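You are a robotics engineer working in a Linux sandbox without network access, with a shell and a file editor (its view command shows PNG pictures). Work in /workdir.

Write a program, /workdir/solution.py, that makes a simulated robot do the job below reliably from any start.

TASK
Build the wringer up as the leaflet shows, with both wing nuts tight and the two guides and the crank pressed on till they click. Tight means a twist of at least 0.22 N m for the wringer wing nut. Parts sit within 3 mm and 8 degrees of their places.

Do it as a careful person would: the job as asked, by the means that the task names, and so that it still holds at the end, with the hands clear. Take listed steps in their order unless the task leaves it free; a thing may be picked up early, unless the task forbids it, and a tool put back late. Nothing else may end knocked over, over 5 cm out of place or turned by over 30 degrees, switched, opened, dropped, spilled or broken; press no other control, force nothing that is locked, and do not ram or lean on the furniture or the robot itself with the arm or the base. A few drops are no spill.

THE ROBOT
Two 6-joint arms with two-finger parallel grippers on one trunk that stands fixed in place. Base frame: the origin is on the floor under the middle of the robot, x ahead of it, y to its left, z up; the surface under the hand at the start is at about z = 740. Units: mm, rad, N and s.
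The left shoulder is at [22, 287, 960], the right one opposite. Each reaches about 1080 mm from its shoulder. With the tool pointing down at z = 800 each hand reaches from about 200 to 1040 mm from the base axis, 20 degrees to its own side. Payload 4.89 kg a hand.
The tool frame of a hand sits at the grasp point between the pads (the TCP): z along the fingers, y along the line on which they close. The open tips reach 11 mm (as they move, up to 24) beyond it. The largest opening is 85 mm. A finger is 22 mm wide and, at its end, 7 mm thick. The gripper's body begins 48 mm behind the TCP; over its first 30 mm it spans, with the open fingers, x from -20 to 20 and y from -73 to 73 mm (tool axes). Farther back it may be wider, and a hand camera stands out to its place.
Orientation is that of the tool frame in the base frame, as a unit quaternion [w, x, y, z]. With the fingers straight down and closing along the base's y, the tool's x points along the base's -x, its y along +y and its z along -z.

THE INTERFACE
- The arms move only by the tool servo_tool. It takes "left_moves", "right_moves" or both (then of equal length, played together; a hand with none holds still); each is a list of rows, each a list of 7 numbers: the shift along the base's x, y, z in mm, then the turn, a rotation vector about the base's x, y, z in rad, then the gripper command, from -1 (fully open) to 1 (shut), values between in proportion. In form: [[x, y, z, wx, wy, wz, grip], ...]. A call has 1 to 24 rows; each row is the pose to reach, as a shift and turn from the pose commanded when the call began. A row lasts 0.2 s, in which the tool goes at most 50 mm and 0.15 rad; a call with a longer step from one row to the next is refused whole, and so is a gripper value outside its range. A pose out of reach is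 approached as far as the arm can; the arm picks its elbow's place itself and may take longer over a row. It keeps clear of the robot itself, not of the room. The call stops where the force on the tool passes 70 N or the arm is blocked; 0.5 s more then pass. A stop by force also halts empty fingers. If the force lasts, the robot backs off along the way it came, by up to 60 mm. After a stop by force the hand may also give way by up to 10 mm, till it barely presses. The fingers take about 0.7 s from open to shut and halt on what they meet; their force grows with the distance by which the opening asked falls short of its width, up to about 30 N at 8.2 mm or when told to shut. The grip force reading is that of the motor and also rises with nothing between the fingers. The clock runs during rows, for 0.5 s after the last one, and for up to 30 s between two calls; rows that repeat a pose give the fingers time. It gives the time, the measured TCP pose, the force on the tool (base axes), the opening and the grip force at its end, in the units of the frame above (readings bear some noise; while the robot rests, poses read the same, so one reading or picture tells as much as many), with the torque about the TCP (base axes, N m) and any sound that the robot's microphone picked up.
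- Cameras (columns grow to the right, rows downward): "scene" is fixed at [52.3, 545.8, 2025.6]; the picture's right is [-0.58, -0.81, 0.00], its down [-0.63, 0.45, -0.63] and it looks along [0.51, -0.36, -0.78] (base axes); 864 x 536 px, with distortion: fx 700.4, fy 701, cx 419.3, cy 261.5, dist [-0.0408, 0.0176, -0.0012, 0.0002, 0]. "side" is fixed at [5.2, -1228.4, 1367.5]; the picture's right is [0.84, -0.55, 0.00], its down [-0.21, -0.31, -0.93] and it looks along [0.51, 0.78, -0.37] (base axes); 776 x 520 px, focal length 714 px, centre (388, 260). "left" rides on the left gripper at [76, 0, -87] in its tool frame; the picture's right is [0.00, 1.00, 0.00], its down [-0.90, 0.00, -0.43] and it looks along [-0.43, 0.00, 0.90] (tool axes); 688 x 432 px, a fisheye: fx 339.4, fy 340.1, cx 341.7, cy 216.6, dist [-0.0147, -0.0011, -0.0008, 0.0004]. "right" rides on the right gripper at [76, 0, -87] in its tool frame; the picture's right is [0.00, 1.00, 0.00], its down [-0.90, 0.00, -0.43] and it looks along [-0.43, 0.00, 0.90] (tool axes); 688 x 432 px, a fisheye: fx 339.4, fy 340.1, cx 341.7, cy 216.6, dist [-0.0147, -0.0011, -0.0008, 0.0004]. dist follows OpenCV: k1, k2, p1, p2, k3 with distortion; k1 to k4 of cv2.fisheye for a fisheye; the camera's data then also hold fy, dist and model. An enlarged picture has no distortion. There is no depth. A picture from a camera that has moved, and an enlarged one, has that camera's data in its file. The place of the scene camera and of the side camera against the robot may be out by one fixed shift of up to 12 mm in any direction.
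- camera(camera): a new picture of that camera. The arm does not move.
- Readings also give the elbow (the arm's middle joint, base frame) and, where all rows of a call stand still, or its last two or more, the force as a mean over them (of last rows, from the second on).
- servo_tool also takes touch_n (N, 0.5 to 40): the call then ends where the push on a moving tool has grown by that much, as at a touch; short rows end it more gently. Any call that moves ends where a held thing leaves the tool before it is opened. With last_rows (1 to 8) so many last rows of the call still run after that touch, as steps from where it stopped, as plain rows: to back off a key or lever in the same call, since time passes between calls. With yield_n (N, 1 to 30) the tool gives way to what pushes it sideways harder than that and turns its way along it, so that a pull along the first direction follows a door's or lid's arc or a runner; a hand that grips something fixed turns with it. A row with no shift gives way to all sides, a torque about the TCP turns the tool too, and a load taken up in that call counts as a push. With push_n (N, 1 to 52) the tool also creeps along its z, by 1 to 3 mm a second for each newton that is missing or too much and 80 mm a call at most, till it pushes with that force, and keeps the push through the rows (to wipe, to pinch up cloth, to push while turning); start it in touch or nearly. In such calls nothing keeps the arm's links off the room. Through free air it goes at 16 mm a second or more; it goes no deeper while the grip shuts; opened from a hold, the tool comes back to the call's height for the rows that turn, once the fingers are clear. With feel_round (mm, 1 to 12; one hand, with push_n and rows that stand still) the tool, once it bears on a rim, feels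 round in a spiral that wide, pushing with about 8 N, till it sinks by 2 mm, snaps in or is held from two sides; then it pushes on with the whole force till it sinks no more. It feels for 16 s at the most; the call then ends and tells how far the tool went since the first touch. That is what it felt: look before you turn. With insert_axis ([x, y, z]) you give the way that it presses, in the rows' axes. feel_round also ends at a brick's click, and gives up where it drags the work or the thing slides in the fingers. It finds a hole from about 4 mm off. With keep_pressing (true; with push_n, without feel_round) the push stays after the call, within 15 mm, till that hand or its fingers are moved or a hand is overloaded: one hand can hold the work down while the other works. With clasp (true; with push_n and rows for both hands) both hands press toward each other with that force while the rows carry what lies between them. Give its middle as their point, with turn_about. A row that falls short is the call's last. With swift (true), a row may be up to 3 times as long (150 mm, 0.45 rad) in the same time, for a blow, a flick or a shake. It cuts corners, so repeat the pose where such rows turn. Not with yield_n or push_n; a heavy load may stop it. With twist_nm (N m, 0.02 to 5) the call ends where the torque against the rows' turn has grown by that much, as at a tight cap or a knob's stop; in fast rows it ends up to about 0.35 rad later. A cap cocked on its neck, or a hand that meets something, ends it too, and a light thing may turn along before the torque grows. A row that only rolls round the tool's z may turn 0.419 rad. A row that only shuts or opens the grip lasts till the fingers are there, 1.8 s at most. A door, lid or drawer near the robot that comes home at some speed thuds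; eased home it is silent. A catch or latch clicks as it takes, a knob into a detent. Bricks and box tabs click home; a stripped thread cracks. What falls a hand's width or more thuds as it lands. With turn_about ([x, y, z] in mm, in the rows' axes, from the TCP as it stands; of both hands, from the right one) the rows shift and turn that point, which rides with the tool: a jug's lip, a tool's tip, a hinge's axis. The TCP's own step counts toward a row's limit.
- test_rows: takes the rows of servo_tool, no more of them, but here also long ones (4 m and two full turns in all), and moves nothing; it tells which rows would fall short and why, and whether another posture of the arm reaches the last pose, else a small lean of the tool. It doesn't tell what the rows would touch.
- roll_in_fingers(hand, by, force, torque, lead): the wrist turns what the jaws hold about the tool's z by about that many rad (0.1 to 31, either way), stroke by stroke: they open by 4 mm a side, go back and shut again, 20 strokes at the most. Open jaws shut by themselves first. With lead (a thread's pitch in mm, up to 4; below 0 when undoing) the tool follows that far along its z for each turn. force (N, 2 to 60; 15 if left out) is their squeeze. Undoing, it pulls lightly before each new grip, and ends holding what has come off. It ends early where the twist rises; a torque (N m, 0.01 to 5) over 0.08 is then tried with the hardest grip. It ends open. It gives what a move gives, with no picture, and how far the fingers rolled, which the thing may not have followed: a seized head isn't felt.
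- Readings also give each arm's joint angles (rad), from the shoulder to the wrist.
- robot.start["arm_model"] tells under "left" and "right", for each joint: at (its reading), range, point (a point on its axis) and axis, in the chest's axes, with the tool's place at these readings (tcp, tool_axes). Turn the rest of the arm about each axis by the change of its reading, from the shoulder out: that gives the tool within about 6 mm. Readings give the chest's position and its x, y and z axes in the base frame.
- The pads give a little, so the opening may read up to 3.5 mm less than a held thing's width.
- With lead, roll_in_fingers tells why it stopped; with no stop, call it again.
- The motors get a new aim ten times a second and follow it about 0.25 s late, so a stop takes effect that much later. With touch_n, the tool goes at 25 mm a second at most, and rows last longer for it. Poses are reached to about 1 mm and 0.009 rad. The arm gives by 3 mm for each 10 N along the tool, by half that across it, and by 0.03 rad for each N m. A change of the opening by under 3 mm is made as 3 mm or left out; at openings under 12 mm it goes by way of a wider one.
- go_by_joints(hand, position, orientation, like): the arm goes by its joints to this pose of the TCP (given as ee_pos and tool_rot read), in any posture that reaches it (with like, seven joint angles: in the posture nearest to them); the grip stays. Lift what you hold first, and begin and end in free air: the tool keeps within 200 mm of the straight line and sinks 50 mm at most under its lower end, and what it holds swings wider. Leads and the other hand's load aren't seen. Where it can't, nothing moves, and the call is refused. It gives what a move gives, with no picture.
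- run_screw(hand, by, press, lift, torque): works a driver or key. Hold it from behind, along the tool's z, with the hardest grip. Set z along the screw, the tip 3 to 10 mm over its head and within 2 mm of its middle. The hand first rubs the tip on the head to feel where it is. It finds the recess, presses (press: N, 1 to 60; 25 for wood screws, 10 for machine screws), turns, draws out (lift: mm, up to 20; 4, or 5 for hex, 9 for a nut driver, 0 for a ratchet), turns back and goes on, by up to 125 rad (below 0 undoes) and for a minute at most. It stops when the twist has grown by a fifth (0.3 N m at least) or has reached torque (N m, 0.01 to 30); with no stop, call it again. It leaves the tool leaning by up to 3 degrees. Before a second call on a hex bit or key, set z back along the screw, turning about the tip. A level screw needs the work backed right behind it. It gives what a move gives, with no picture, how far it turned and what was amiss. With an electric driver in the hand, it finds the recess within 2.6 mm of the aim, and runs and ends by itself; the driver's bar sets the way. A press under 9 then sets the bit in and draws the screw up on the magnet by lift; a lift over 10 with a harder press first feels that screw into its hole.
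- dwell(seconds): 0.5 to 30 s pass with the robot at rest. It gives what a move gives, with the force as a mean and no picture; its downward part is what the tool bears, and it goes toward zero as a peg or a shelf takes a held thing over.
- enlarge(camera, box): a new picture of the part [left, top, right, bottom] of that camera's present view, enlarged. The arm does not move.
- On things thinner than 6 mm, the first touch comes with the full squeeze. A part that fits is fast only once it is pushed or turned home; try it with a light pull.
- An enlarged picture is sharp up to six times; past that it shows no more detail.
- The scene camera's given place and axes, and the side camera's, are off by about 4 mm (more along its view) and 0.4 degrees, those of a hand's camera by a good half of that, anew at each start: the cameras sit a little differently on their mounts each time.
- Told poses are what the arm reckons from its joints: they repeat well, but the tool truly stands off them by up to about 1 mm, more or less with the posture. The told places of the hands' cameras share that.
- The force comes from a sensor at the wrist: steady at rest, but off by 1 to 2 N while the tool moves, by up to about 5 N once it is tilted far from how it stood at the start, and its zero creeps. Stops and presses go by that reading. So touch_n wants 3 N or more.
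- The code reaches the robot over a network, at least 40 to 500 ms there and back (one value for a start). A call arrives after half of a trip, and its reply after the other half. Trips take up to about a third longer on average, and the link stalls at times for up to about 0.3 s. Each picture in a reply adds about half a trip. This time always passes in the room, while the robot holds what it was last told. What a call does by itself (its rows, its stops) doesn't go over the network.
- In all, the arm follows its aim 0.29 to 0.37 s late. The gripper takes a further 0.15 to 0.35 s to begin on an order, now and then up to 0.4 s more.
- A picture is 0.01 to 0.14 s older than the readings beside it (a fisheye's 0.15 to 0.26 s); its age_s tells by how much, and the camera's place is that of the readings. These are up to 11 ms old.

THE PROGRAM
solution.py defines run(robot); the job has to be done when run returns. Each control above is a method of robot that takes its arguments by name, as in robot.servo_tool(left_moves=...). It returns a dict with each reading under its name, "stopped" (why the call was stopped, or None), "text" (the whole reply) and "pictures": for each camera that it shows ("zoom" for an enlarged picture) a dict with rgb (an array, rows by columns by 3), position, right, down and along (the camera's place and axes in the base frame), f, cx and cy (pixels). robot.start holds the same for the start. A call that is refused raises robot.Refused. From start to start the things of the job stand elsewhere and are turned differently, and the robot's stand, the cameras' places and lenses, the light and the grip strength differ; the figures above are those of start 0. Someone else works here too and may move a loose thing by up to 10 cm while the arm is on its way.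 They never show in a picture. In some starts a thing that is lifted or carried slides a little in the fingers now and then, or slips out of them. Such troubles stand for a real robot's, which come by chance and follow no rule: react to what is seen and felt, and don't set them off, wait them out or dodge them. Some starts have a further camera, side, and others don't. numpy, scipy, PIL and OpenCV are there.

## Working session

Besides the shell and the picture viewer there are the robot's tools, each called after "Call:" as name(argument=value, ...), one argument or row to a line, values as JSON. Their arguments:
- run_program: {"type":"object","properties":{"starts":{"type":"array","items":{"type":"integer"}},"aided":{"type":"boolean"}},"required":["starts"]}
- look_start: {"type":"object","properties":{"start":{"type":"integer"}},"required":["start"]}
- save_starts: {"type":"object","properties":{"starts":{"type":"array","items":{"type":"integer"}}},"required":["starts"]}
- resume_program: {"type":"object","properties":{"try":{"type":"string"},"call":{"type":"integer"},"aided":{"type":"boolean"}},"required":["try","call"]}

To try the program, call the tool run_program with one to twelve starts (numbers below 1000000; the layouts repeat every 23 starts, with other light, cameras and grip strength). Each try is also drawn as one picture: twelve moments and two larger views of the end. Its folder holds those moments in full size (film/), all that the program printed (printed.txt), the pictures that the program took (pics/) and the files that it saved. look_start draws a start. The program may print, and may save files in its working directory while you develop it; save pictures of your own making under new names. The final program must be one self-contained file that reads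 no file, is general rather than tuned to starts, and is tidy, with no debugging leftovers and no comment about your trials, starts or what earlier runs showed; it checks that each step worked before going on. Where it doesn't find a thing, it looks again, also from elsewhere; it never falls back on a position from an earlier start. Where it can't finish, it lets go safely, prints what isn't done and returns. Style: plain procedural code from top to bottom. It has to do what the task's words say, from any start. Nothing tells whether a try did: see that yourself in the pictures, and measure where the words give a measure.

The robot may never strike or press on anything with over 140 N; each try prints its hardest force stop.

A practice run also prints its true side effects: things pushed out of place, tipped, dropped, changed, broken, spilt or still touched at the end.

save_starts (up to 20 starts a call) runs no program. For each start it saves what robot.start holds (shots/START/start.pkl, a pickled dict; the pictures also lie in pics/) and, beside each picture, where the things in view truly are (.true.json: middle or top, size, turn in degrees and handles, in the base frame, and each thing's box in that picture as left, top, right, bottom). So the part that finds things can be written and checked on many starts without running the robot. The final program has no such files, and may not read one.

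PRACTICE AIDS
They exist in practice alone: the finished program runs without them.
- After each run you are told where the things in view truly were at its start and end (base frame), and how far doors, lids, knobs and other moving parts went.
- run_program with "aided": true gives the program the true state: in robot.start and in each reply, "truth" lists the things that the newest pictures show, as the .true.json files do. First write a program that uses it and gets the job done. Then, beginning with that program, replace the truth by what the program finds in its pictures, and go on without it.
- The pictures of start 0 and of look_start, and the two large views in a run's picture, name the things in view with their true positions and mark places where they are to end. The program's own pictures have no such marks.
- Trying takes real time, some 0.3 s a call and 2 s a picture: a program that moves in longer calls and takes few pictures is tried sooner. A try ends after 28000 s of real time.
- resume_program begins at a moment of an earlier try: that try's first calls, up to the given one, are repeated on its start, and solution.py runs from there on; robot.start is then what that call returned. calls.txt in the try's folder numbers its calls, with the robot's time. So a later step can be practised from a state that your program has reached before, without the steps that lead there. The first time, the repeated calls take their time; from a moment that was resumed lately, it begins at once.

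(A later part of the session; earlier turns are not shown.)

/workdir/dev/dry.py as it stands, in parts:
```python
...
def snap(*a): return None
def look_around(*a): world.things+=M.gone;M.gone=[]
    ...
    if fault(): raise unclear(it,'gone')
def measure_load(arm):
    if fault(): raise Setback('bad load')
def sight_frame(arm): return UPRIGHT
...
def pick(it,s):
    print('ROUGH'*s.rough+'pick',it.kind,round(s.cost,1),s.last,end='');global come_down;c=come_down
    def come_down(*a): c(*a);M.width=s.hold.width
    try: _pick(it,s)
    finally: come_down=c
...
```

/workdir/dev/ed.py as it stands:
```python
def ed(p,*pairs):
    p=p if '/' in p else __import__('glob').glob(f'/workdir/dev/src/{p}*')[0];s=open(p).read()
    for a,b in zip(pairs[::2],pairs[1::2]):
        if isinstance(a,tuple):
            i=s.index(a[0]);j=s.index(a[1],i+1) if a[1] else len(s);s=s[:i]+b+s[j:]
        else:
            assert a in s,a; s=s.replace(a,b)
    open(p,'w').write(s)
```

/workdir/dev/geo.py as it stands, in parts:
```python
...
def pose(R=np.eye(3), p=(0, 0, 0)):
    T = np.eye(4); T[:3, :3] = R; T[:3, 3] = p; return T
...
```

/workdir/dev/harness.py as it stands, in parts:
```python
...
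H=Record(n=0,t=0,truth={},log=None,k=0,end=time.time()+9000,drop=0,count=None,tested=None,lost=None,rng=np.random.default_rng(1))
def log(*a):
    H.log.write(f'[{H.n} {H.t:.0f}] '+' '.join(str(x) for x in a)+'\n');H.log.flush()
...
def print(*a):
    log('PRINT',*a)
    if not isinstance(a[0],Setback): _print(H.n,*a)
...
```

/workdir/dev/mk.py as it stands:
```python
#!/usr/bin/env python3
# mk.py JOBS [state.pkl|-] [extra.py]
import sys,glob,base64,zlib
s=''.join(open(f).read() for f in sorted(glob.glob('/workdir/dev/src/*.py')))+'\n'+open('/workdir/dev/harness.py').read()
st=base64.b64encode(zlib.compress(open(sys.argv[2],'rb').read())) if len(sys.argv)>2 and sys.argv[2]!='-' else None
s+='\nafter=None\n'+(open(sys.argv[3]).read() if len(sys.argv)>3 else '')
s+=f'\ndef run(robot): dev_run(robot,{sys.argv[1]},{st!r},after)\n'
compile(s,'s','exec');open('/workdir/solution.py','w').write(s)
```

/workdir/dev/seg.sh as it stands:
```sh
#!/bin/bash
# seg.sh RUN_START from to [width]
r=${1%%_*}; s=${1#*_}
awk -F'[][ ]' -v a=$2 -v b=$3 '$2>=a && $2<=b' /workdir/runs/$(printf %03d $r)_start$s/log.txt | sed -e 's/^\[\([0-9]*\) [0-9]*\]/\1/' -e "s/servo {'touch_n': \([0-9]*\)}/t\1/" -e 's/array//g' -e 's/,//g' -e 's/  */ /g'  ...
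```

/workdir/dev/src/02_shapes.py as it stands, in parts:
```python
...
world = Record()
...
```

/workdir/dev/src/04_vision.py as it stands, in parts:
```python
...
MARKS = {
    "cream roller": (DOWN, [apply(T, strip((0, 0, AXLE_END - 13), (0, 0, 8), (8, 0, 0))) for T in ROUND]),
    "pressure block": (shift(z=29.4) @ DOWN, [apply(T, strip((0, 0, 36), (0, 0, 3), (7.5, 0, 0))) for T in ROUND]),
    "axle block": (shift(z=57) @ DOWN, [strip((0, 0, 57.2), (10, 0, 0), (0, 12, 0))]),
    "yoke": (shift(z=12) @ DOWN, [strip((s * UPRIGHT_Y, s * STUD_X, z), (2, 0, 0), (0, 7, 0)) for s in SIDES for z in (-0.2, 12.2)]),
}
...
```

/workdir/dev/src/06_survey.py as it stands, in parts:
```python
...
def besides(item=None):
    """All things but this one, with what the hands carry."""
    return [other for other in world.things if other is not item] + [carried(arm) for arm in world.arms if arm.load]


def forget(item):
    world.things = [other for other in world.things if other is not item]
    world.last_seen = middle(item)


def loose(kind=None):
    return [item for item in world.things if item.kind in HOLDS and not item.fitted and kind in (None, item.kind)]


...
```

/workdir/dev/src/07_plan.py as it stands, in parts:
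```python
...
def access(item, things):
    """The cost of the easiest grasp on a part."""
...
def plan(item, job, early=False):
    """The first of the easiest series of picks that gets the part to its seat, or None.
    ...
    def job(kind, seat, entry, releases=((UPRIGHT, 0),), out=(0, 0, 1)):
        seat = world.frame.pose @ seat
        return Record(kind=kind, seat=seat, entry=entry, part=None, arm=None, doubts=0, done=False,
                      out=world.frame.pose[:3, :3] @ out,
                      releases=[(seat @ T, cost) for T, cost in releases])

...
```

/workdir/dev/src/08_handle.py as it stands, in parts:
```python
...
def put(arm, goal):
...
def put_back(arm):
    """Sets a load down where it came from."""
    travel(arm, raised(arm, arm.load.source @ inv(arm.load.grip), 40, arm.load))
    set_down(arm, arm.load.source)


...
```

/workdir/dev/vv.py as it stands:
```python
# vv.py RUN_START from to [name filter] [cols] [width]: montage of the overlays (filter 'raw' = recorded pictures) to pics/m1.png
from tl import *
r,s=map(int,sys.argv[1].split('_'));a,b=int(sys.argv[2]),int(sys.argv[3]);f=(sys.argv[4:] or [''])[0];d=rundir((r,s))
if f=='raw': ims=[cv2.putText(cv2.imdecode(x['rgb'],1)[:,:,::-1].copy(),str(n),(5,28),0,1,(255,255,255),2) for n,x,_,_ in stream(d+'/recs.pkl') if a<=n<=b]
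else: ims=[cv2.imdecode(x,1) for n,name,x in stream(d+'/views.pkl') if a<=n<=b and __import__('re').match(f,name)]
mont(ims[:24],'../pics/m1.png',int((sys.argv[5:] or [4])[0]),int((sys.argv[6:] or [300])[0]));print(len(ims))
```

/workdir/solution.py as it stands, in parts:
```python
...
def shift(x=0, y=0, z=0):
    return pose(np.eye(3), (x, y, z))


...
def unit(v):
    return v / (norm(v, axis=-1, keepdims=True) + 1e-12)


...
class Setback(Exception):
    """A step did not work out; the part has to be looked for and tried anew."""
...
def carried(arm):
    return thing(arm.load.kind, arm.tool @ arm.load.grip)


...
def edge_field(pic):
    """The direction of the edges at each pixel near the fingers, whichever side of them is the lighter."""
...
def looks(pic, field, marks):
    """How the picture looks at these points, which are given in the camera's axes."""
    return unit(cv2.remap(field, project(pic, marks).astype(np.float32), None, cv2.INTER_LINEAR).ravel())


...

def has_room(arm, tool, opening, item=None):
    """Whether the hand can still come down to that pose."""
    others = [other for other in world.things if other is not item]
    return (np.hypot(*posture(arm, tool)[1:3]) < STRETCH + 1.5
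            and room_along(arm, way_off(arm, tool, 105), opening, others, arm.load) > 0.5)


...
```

```bash
cd /workdir/dev; cat > e19.py <<'EOF'
# turn parts over by a false belief, then let the job go on
_do=do;_rwr=right_way_round;H.off=False
def right_way_round(pics,kind,T):
    if H.off: return T
    S=_rwr(pics,kind,T)
    if S is not T: log('PRINT FLIP',kind,S[2,:3])
    return S
def do(job):
    k=[j is job for j in world.jobs].index(True)
    if k not in (1,2,9): return True
    it=min(loose(job.kind),key=lambda t:access(t,besides(t)));it.pose=it.pose@MARKS[job.kind][0];it.trust=.5;H.off=True
    try:
        for _ in range(1 if k==2 else 4):
            s=plan(it,job)
            if not s or s.last: break
            pick(it,s);put(s.arm,s.goal);it=world.things[-1];it.trust=.5
    except Setback as e: print('prep',e)
    H.off=False
    for a in world.arms:
        if a.load: put_back(a)
    log('PRINT PREPARED',[(t['centre'],t['tilt']) for t in H.truth if job.kind.split()[0] in t['name']]);forget(it)
    if not _do(job): print('FAILED',k,job.kind)
    return True
EOF
./mk.py 'range(16)' - e19.py; rm -rf ../bak/src_044; cp -r src ../bak/src_044
```

```text
(no output)
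```

Call:
run_program(
  starts=[46,54,62,63],
  aided=true,
)

```text
start 46: the program ran to its end; ended at 612 s after 302 calls; force stops 0; side effects: none; picture: runs/044_start46/film.png
truly, at the start (base frame, mm): drip trough middle [661.0, -141.0, 752.0], turned -128.0 degrees; forked axle block middle [623.0, -443.0, 768.0], turned -36.0 degrees; forked axle block middle [736.0, -375.0, 768.0], turned -90.0 degrees; cream driven roller middle [658.0, 216.0, 766.0], turned 180.0 degrees; red top roller middle [732.0, 230.0, 766.0], turned 0.0 degrees; pale pressure block middle [650.0, -588.0, 760.0], turned 0.0 degrees; pale pressure block middle [640.0, -296.0, 760.0], turned 146.0 degrees; steel coil spring middle [838.0, -505.0, 756.0], turned -66.0 degrees; steel coil spring middle [736.0, -609.0, 756.0], turned 119.0 degrees; green top yoke middle [855.0, 189.0, 746.0], turned -100.0 degrees; beech feed board middle [973.0, 87.0, 746.0], turned -90.0 degrees; wringer wing nut middle [721.0, -486.0, 748.0], turned -129.0 degrees; wringer wing nut middle [704.0, -268.0, 748.0], turned 29.0 degrees; black cloth guide middle [1088.0, -178.0, 751.0], turned 150.0 degrees; black cloth guide middle [871.0, -576.0, 751.0], turned 166.0 degrees; wringer crank middle [836.0, -311.0, 753.0], turned 17.0 degrees
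truly, at the end (base frame, mm): drip trough middle [661.0, -141.0, 752.0], turned -128.0 degrees; forked axle block middle [850.0, 18.0, 850.0], turned -90.0 degrees; forked axle block middle [850.0, -219.0, 850.0], turned -90.0 degrees; cream driven roller middle [658.0, 216.0, 766.0], turned 180.0 degrees; red top roller middle [732.0, 230.0, 766.0], turned 0.0 degrees; pale pressure block middle [650.0, -588.0, 760.0], turned 0.0 degrees; pale pressure block middle [640.0, -296.0, 760.0], turned 146.0 degrees; steel coil spring middle [838.0, -505.0, 756.0], turned -66.0 degrees; steel coil spring middle [736.0, -609.0, 756.0], turned 119.0 degrees; green top yoke middle [850.0, -100.0, 950.0], turned -90.0 degrees; beech feed board middle [973.0, 87.0, 746.0], turned -90.0 degrees; wringer wing nut middle [721.0, -486.0, 748.0], turned -129.0 degrees; wringer wing nut middle [704.0, -268.0, 748.0], turned 29.0 degrees; black cloth guide middle [710.0, 12.0, 751.0], turned -68.0 degrees; black cloth guide middle [871.0, -576.0, 751.0], turned 166.0 degrees; wringer crank middle [836.0, -311.0, 753.0], turned 17.0 degrees
302 real 605 cpu 72

start 54: the program ran to its end; ended at 918 s after 390 calls; force stops 0; side effects: none; picture: runs/044_start54/film.png
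truly, at the start (base frame, mm): drip trough middle [695.0, 385.0, 752.0], turned -71.0 degrees; forked axle block middle [715.0, 158.0, 768.0], turned 103.0 degrees; forked axle block middle [646.0, -81.0, 768.0], turned -8.0 degrees; cream driven roller middle [658.0, 666.0, 766.0], turned 180.0 degrees; red top roller middle [732.0, 680.0, 766.0], turned 0.0 degrees; pale pressure block middle [741.0, -45.0, 760.0], turned -39.0 degrees; pale pressure block middle [935.0, 412.0, 760.0], turned -22.0 degrees; steel coil spring middle [733.0, 100.0, 756.0], turned -131.0 degrees; steel coil spring middle [631.0, 18.0, 756.0], turned -139.0 degrees; green top yoke middle [812.0, 664.0, 746.0], turned -87.0 degrees; beech feed board middle [904.0, 781.0, 746.0], turned 82.0 degrees; wringer wing nut middle [1020.0, 295.0, 748.0], turned -134.0 degrees; wringer wing nut middle [1016.0, -15.0, 748.0], turned 70.0 degrees; black cloth guide middle [640.0, 246.0, 751.0], turned 47.0 degrees; black cloth guide middle [781.0, 81.0, 751.0], turned 155.0 degrees; wringer crank middle [896.0, 97.0, 753.0], turned -27.0 degrees
truly, at the end (base frame, mm): drip trough middle [695.0, 385.0, 752.0], turned -71.0 degrees; forked axle block middle [850.0, 231.0, 850.0], turned 90.0 degrees; forked axle block middle [850.0, 469.0, 850.0], turned 90.0 degrees; cream driven roller middle [658.0, 666.0, 766.0], turned 180.0 degrees; red top roller middle [732.0, 680.0, 766.0], turned 0.0 degrees; pale pressure block middle [741.0, -45.0, 760.0], turned -39.0 degrees; pale pressure block middle [924.0, 584.0, 760.0], turned -70.0 degrees; steel coil spring middle [733.0, 100.0, 756.0], turned -131.0 degrees; steel coil spring middle [631.0, 18.0, 756.0], turned -139.0 degrees; green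 top yoke middle [851.0, 350.0, 950.0], turned -90.0 degrees; beech feed board middle [903.0, 781.0, 746.0], turned 81.0 degrees; wringer wing nut middle [863.0, -131.0, 747.0], turned -163.0 degrees; wringer wing nut middle [995.0, 17.0, 747.0], turned 67.0 degrees; black cloth guide middle [640.0, 246.0, 751.0], turned 47.0 degrees; black cloth guide middle [781.0, 81.0, 751.0], turned 155.0 degrees; wringer crank middle [896.0, 97.0, 753.0], turned -27.0 degrees
390 real 866 cpu 110

start 62: the program ran to its end; ended at 887 s after 375 calls; force stops 0; side effects: none; picture: runs/044_start62/film.png
truly, at the start (base frame, mm): drip trough middle [687.0, -96.0, 752.0], turned 122.0 degrees; forked axle block middle [862.0, -529.0, 768.0], turned -1.0 degrees; forked axle block middle [778.0, -358.0, 768.0], turned -159.0 degrees; cream driven roller middle [658.0, 166.0, 766.0], turned 180.0 degrees; red top roller middle [732.0, 180.0, 766.0], turned 0.0 degrees; pale pressure block middle [710.0, -426.0, 760.0], turned 95.0 degrees; pale pressure block middle [732.0, -562.0, 760.0], turned 121.0 degrees; steel coil spring middle [822.0, -635.0, 756.0], turned 155.0 degrees; steel coil spring middle [1053.0, -274.0, 756.0], turned -93.0 degrees; green top yoke middle [842.0, 170.0, 746.0], turned -104.0 degrees; beech feed board middle [973.0, -108.0, 746.0], turned 77.0 degrees; wringer wing nut middle [661.0, -230.0, 748.0], turned -75.0 degrees; wringer wing nut middle [926.0, -257.0, 748.0], turned 105.0 degrees; black cloth guide middle [944.0, -549.0, 751.0], turned -67.0 degrees; black cloth guide middle [983.0, -366.0, 751.0], turned -29.0 degrees; wringer crank middle [879.0, -424.0, 753.0], turned 1.0 degrees
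truly, at the end (base frame, mm): drip trough middle [687.0, -96.0, 752.0], turned 122.0 degrees; forked axle block middle [850.0, -31.0, 850.0], turned 90.0 degrees; forked axle block middle [850.0, -269.0, 850.0], turned 90.0 degrees; cream driven roller middle [658.0, 166.0, 766.0], turned 180.0 degrees; red top roller middle [732.0, 180.0, 766.0], turned 0.0 degrees; pale pressure block middle [710.0, -426.0, 760.0], turned 95.0 degrees; pale pressure block middle [732.0, -562.0, 760.0], turned 121.0 degrees; steel coil spring middle [822.0, -635.0, 756.0], turned 155.0 degrees; steel coil spring middle [1053.0, -274.0, 756.0], turned -93.0 degrees; green top yoke middle [850.0, -150.0, 950.0], turned 90.0 degrees; beech feed board middle [892.0, -744.0, 746.0], turned 6.0 degrees; wringer wing nut middle [661.0, -230.0, 748.0], turned -75.0 degrees; wringer wing nut middle [771.0, -624.0, 747.0], turned 47.0 degrees; black cloth guide middle [944.0, -549.0, 751.0], turned -67.0 degrees; black cloth guide middle [983.0, -366.0, 751.0], turned -29.0 degrees; wringer crank middle [879.0, -424.0, 753.0], turned 1.0 degrees
327 prep the yoke does not lie in the fingers as it should
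375 real 870 cpu 117

start 63: the program ran to its end; ended at 976 s after 422 calls; force stops 0; side effects: none; picture: runs/044_start63/film.png
truly, at the start (base frame, mm): drip trough middle [716.0, -162.0, 752.0], turned -78.0 degrees; forked axle block middle [980.0, -244.0, 768.0], turned -87.0 degrees; forked axle block middle [665.0, -414.0, 768.0], turned -159.0 degrees; cream driven roller middle [658.0, 216.0, 766.0], turned 180.0 degrees; red top roller middle [732.0, 230.0, 766.0], turned 0.0 degrees; pale pressure block middle [761.0, -469.0, 760.0], turned -83.0 degrees; pale pressure block middle [672.0, -331.0, 760.0], turned -178.0 degrees; steel coil spring middle [920.0, -218.0, 756.0], turned 59.0 degrees; steel coil spring middle [812.0, -380.0, 756.0], turned 5.0 degrees; green top yoke middle [878.0, 222.0, 746.0], turned -89.0 degrees; beech feed board middle [998.0, 267.0, 746.0], turned -107.0 degrees; wringer wing nut middle [940.0, -477.0, 748.0], turned 116.0 degrees; wringer wing nut middle [862.0, -521.0, 748.0], turned 107.0 degrees; black cloth guide middle [1036.0, -544.0, 751.0], turned 96.0 degrees; black cloth guide middle [886.0, -290.0, 751.0], turned -83.0 degrees; wringer crank middle [935.0, -385.0, 753.0], turned -1.0 degrees
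truly, at the end (base frame, mm): drip trough middle [716.0, -162.0, 752.0], turned -78.0 degrees; forked axle block middle [850.0, -219.0, 850.0], turned -90.0 degrees; forked axle block middle [850.0, 19.0, 850.0], turned -90.0 degrees; cream driven roller middle [658.0, 216.0, 766.0], turned 180.0 degrees; red top roller middle [734.0, 230.0, 766.0], turned -180.0 degrees; pale pressure block middle [761.0, -469.0, 760.0], turned -83.0 degrees; pale pressure block middle [672.0, -331.0, 760.0], turned -178.0 degrees; steel coil spring middle [920.0, -218.0, 756.0], turned 59.0 degrees; steel coil spring middle [812.0, -380.0, 756.0], turned 5.0 degrees; green top yoke middle [850.0, -101.0, 950.0], turned 90.0 degrees; beech feed board middle [998.0, 267.0, 746.0], turned -107.0 degrees; wringer wing nut middle [940.0, -477.0, 748.0], turned 116.0 degrees; wringer wing nut middle [862.0, -521.0, 748.0], turned 107.0 degrees; black cloth guide middle [1036.0, -544.0, 751.0], turned 96.0 degrees; black cloth guide middle [886.0, -290.0, 751.0], turned -83.0 degrees; wringer crank middle [935.0, -385.0, 753.0], turned -1.0 degrees
191 prep the axle block slipped out of the fingers
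422 real 975 cpu 117
```

```bash
cd /workdir/dev; for s in 46 54 62 63; do echo "== $s"; grep -E "PRINT|PICK|=====" ../runs/044_start$s/log.txt | grep -vE "wing nut|guide|board|pressure" | sed -e 's/^\[\([0-9]*\) [0-9]*\]/\1/' -e 's/ \[\[.*//' -e 's/PRINT //' -e 's/  */ /g' -e 's/\. / /g' -e 's/ block//' -e 's/PICK //' | grep -v "=====" | cut -c1-75 | tr '\n' '|'; echo; done
```

```text
== 46
86 axle [ 736 -374 769.] right 17.2 |105 PREPARED [([623.0, -443.0, 768.0], 0), ([770.0, -390.0, 761.0], 90)]|159 axle [ 624 -443 768.] right 4.9 last|180 PREPARED [([850.0, 18.0, 850.0], 0), ([770.0, -390.0, 761.0], 90)]|192 axle [ 771 -389 761.] right 7.4 |211 axle [ 769 -390 768.] right 2.9 last|228 yoke [856 190 746.] left 21.0 |251 yoke [872 395 774.] left 7.8 |268 PREPARED [([870.0, 389.0, 746.0], 0)]|279 yoke [871 390 746.] left 1.4 last|302 real 605 cpu 72|
== 54
47 FLIP cream roller [0 1 0.]|88 axle [715 158 768.] right 20.0 |108 axle [705 185 761.] left 7.9 |131 PREPARED []|248 axle [646 -81 768.] left 3.0 last|251 the axle is not where it was|260 axle [ 642 -158 768.] left 3.0 last|281 PREPARED []|293 axle [844 5 769.] left 18.6 |313 axle [845 -15 761.] right 7.5 |335 axle [845 -15 768.] left 2.9 last|356 PREPARED [([812.0, 664.0, 746.0], 0)]|368 yoke [813 664 746.] left 0.1 last|390 real 866 cpu 110|
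== 62
91 axle [ 777 -358 768.] right 20.5 |111 axle [ 790 -466 761.] right 8.4 |128 PREPARED []|206 axle [ 861 -530 768.] right 3.7 last|226 PREPARED []|238 axle [ 791 -466 768.] right 18.8 |258 axle [ 830 -505 761.] right 7.5 |276 axle [ 828 -506 768.] right 2.9 last|293 yoke [842 170 746.] left 22.5 |315 yoke [868 352 774.] left 8.1 |327 prep the yoke does not lie in the fingers as it should|333 PREPARED [([862.0, 345.0, 774.0], 90)]|333 yoke [863 345 774.] left 8.0 |351 yoke [870 236 746.] left 1.9 last|375 real 870 cpu 117|
== 63
76 axle [ 665 -414 768.] right 21.0 |95 axle [ 765 -310 761.] right 9.3 |112 PREPARED [([980.0, -244.0, 768.0], 0), ([766.0, -310.0, 768.0], 180)]|124 axle [ 766 -310 768.] right 20.2 |143 axle [ 766 -310 761.] right 9.3 |160 axle [ 764 -310 768.] right 4.9 last|178 axle [ 980 -245 768.] right 25.6 |191 prep the axle slipped out of the fingers|191 PREPARED [([982.0, -244.0, 769.0], 0), ([850.0, 19.0, 850.0], 0)]|203 axle [1081 -417 761.] right 8.2 |223 axle [ 765 -310 768.] right 2.9 last|240 yoke [878 221 746.] left 22.5 |263 yoke [905 412 774.] left 7.9 |282 PREPARED [([866.0, 290.0, 746.0], 180)]|294 FLIP yoke [ 0 0 -1.]|294 yoke [866 290 746.] left 21.6 |308 the yoke does not lie in the fingers as it should|315 yoke [866 290 746.] left 21.6 |327 the yoke does not lie in the fingers as it should|334 yoke [868 290 746.] right 23.0 |352 the yoke does not lie in the fingers as it should|359 yoke [869 291 746.] right 23.0 |376 yoke [704 14 774.] left 8.6 |398 yoke [865 290 746.] left 1.4 last|422 real 975 cpu 117|
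```

```bash
cd /workdir/dev; python3 vv.py 44_63 246 376 "[tl] yoke" 5 264; ./seg.sh 44_63 240 400 130 | grep -E "load yoke|let go|shut"
```

```text
12
252 shut 24.2
257 load yoke 0.4 [0.93 0.71] [3.16 0.02 -2.46 0. 0. 0.] w 24.2 F [2.2 -0.7 -3.3] true [0.8 -2.9 3.3]
261 let go yoke [54.71 503.79 38.19] tilt [-0.1 57.3]
271 shut 24.2
276 load yoke 0.13 [0.91 0.35] [0. 0. 0. 0. 0. 0.] w 24.6 F [1.8 -0.2 -3.9] true [-2.3 -0.9 10.5]
280 let go yoke [14.14 390.26 2.32] tilt [-0.1 0.4]
303 shut 24.2
308 load yoke 0 [0.92 0.7] [0. 0. 0. 0. 0. 0.] w 24.2 F [1.2 -1.4 -3.9] true [0.6 -2.6 0.2]
313 let go yoke [16.22 390.26 12.92] tilt [0.5 0.1]
322 shut 24.2
327 load yoke 0 [0.92 0.78] [0. 0. 0. 0. 0. 0.] w 24.2 F [1.5 -1.2 -3.9] true [0.1 -2.2 1.8]
332 let go yoke [16.21 390.27 13.91] tilt [0.4 0.5]
347 shut 24.2
352 load yoke 0 [1. 0.74] [0. 0. 0. 0. 0. 0.] w 25.0 F [0.2 -2.4 -2.3] true [8.8 -9.2 9.4]
357 let go yoke [17.56 391.04 16.72] tilt [0.2 0.1]
366 shut 24.2
371 load yoke 0.35 [1. 0.97] [0. 0. 0. 0. 0. 0.] w 24.2 F [0.7 -2.2 -2.7] true [2.4 -3.1 0.7]
374 let go yoke [-141. 106.3 35.72] tilt [-30.6 48.4]
386 shut 24.2
392 load yoke 0.18 [0.91 0.58] [0. 0. 0. 0. 0. 0.] w 24.2 F [1.2 -0.7 -4.7] true [-0.2 -0.5 7.]
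396 let go yoke [14.39 389.49 2.28] tilt [-0.1 0.4]
```

View /workdir/pics/m1.png

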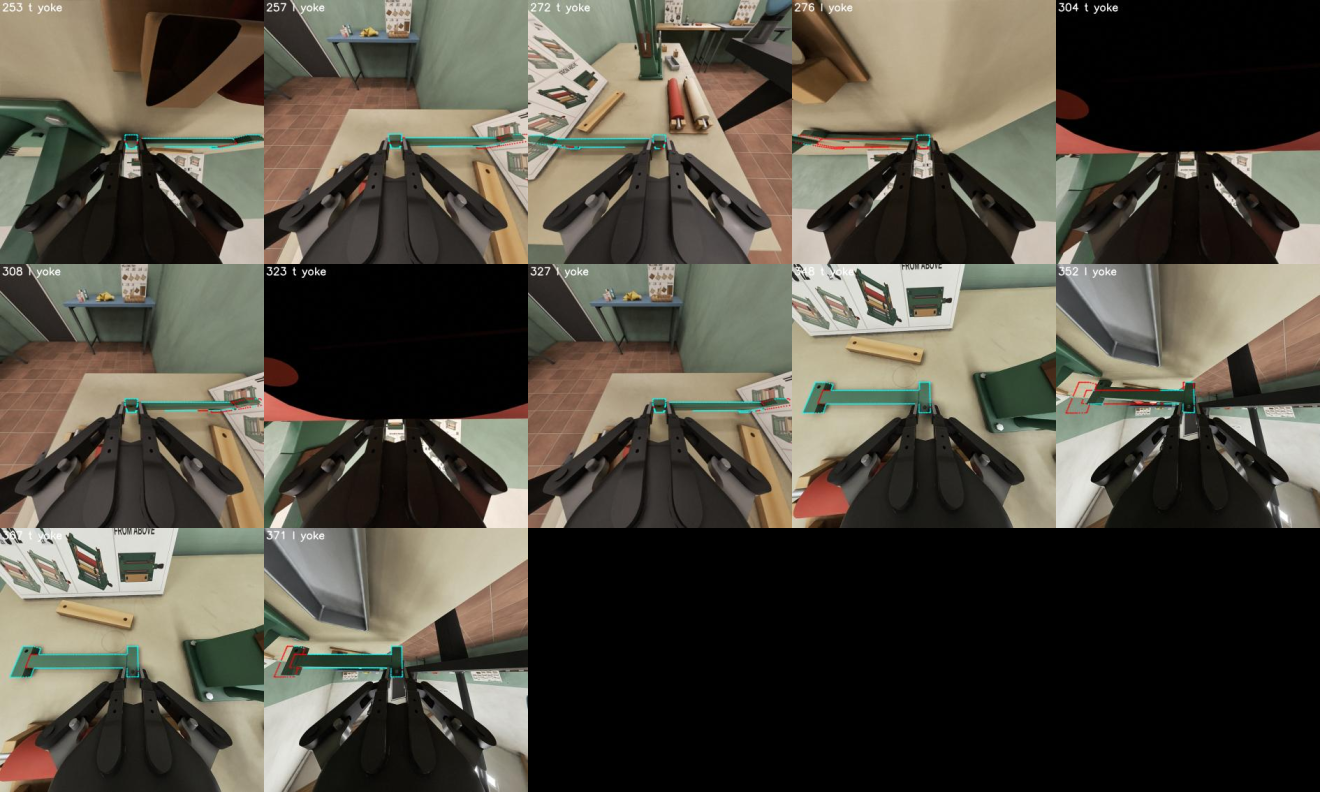

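```bash
cd /workdir/dev; cat > _p.py <<'EOF'
from ed import ed
ed('08', ('def measure_load(', 'def has_room('), '''def measure_load(arm, strict=True):
    """Measures how far the load has slid in the fingers since it was last looked at. With strict, it has to be seen."""
    load, pic = arm.load, snap(arm, carried(arm))
    field, up = edge_field(pic), pic.eye[2, :3]
    score, sunk = max((load.look @ looks(pic, field, load.marks - d * up) - 0.1 * (d != 0), d) for d in np.arange(-5, 14, 0.25))
    if score > 0.1:
        load.grip, load.marks = shift(*-sunk * arm.tool[2, :3]) @ load.grip, load.marks - sunk * up
        load.look = unit(load.look + looks(pic, field, load.marks))
    elif strict:
        raise Setback(f"the {load.kind} does not lie in the fingers as it should")


''', '''    measure_load(arm)
    look_around(arm)''', '''    measure_load(arm, False)
    look_around(arm)''')
ed('/workdir/dev/dry.py', 'def measure_load(arm):', 'def measure_load(arm,strict=True):')
EOF
python3 _p.py; cat mk.sh; ./mk.sh; cd ..; python3 -c "import solution; print('ok')"; wc solution.py; timeout 400 sh -c 'cd dev; python3 dry.py 5 | tail -1'; rm -rf bak/src_045; cp -r dev/src bak/src_045; du -sh runs/* | sort -h | tail -5
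```

```text
#!/bin/bash
cd /workdir/dev; cat src/*.py "$@" > ../solution.py
ok
  2270  14984 111419 solution.py
354 calls 9.863009452819824
296M	runs/043_start204
298M	runs/043_start211
305M	runs/043_start201
327M	runs/043_start203
391M	runs/043_start202
```

```bash
cd /workdir; du -sh runs/043_start202/* | sort -h | tail -3; rm -rf runs/04[234]_start*/pics; du -sh runs; sync
```

```text
3.5M	runs/043_start202/views.pkl
41M	runs/043_start202/recs.pkl
343M	runs/043_start202/pics
835M	runs
```

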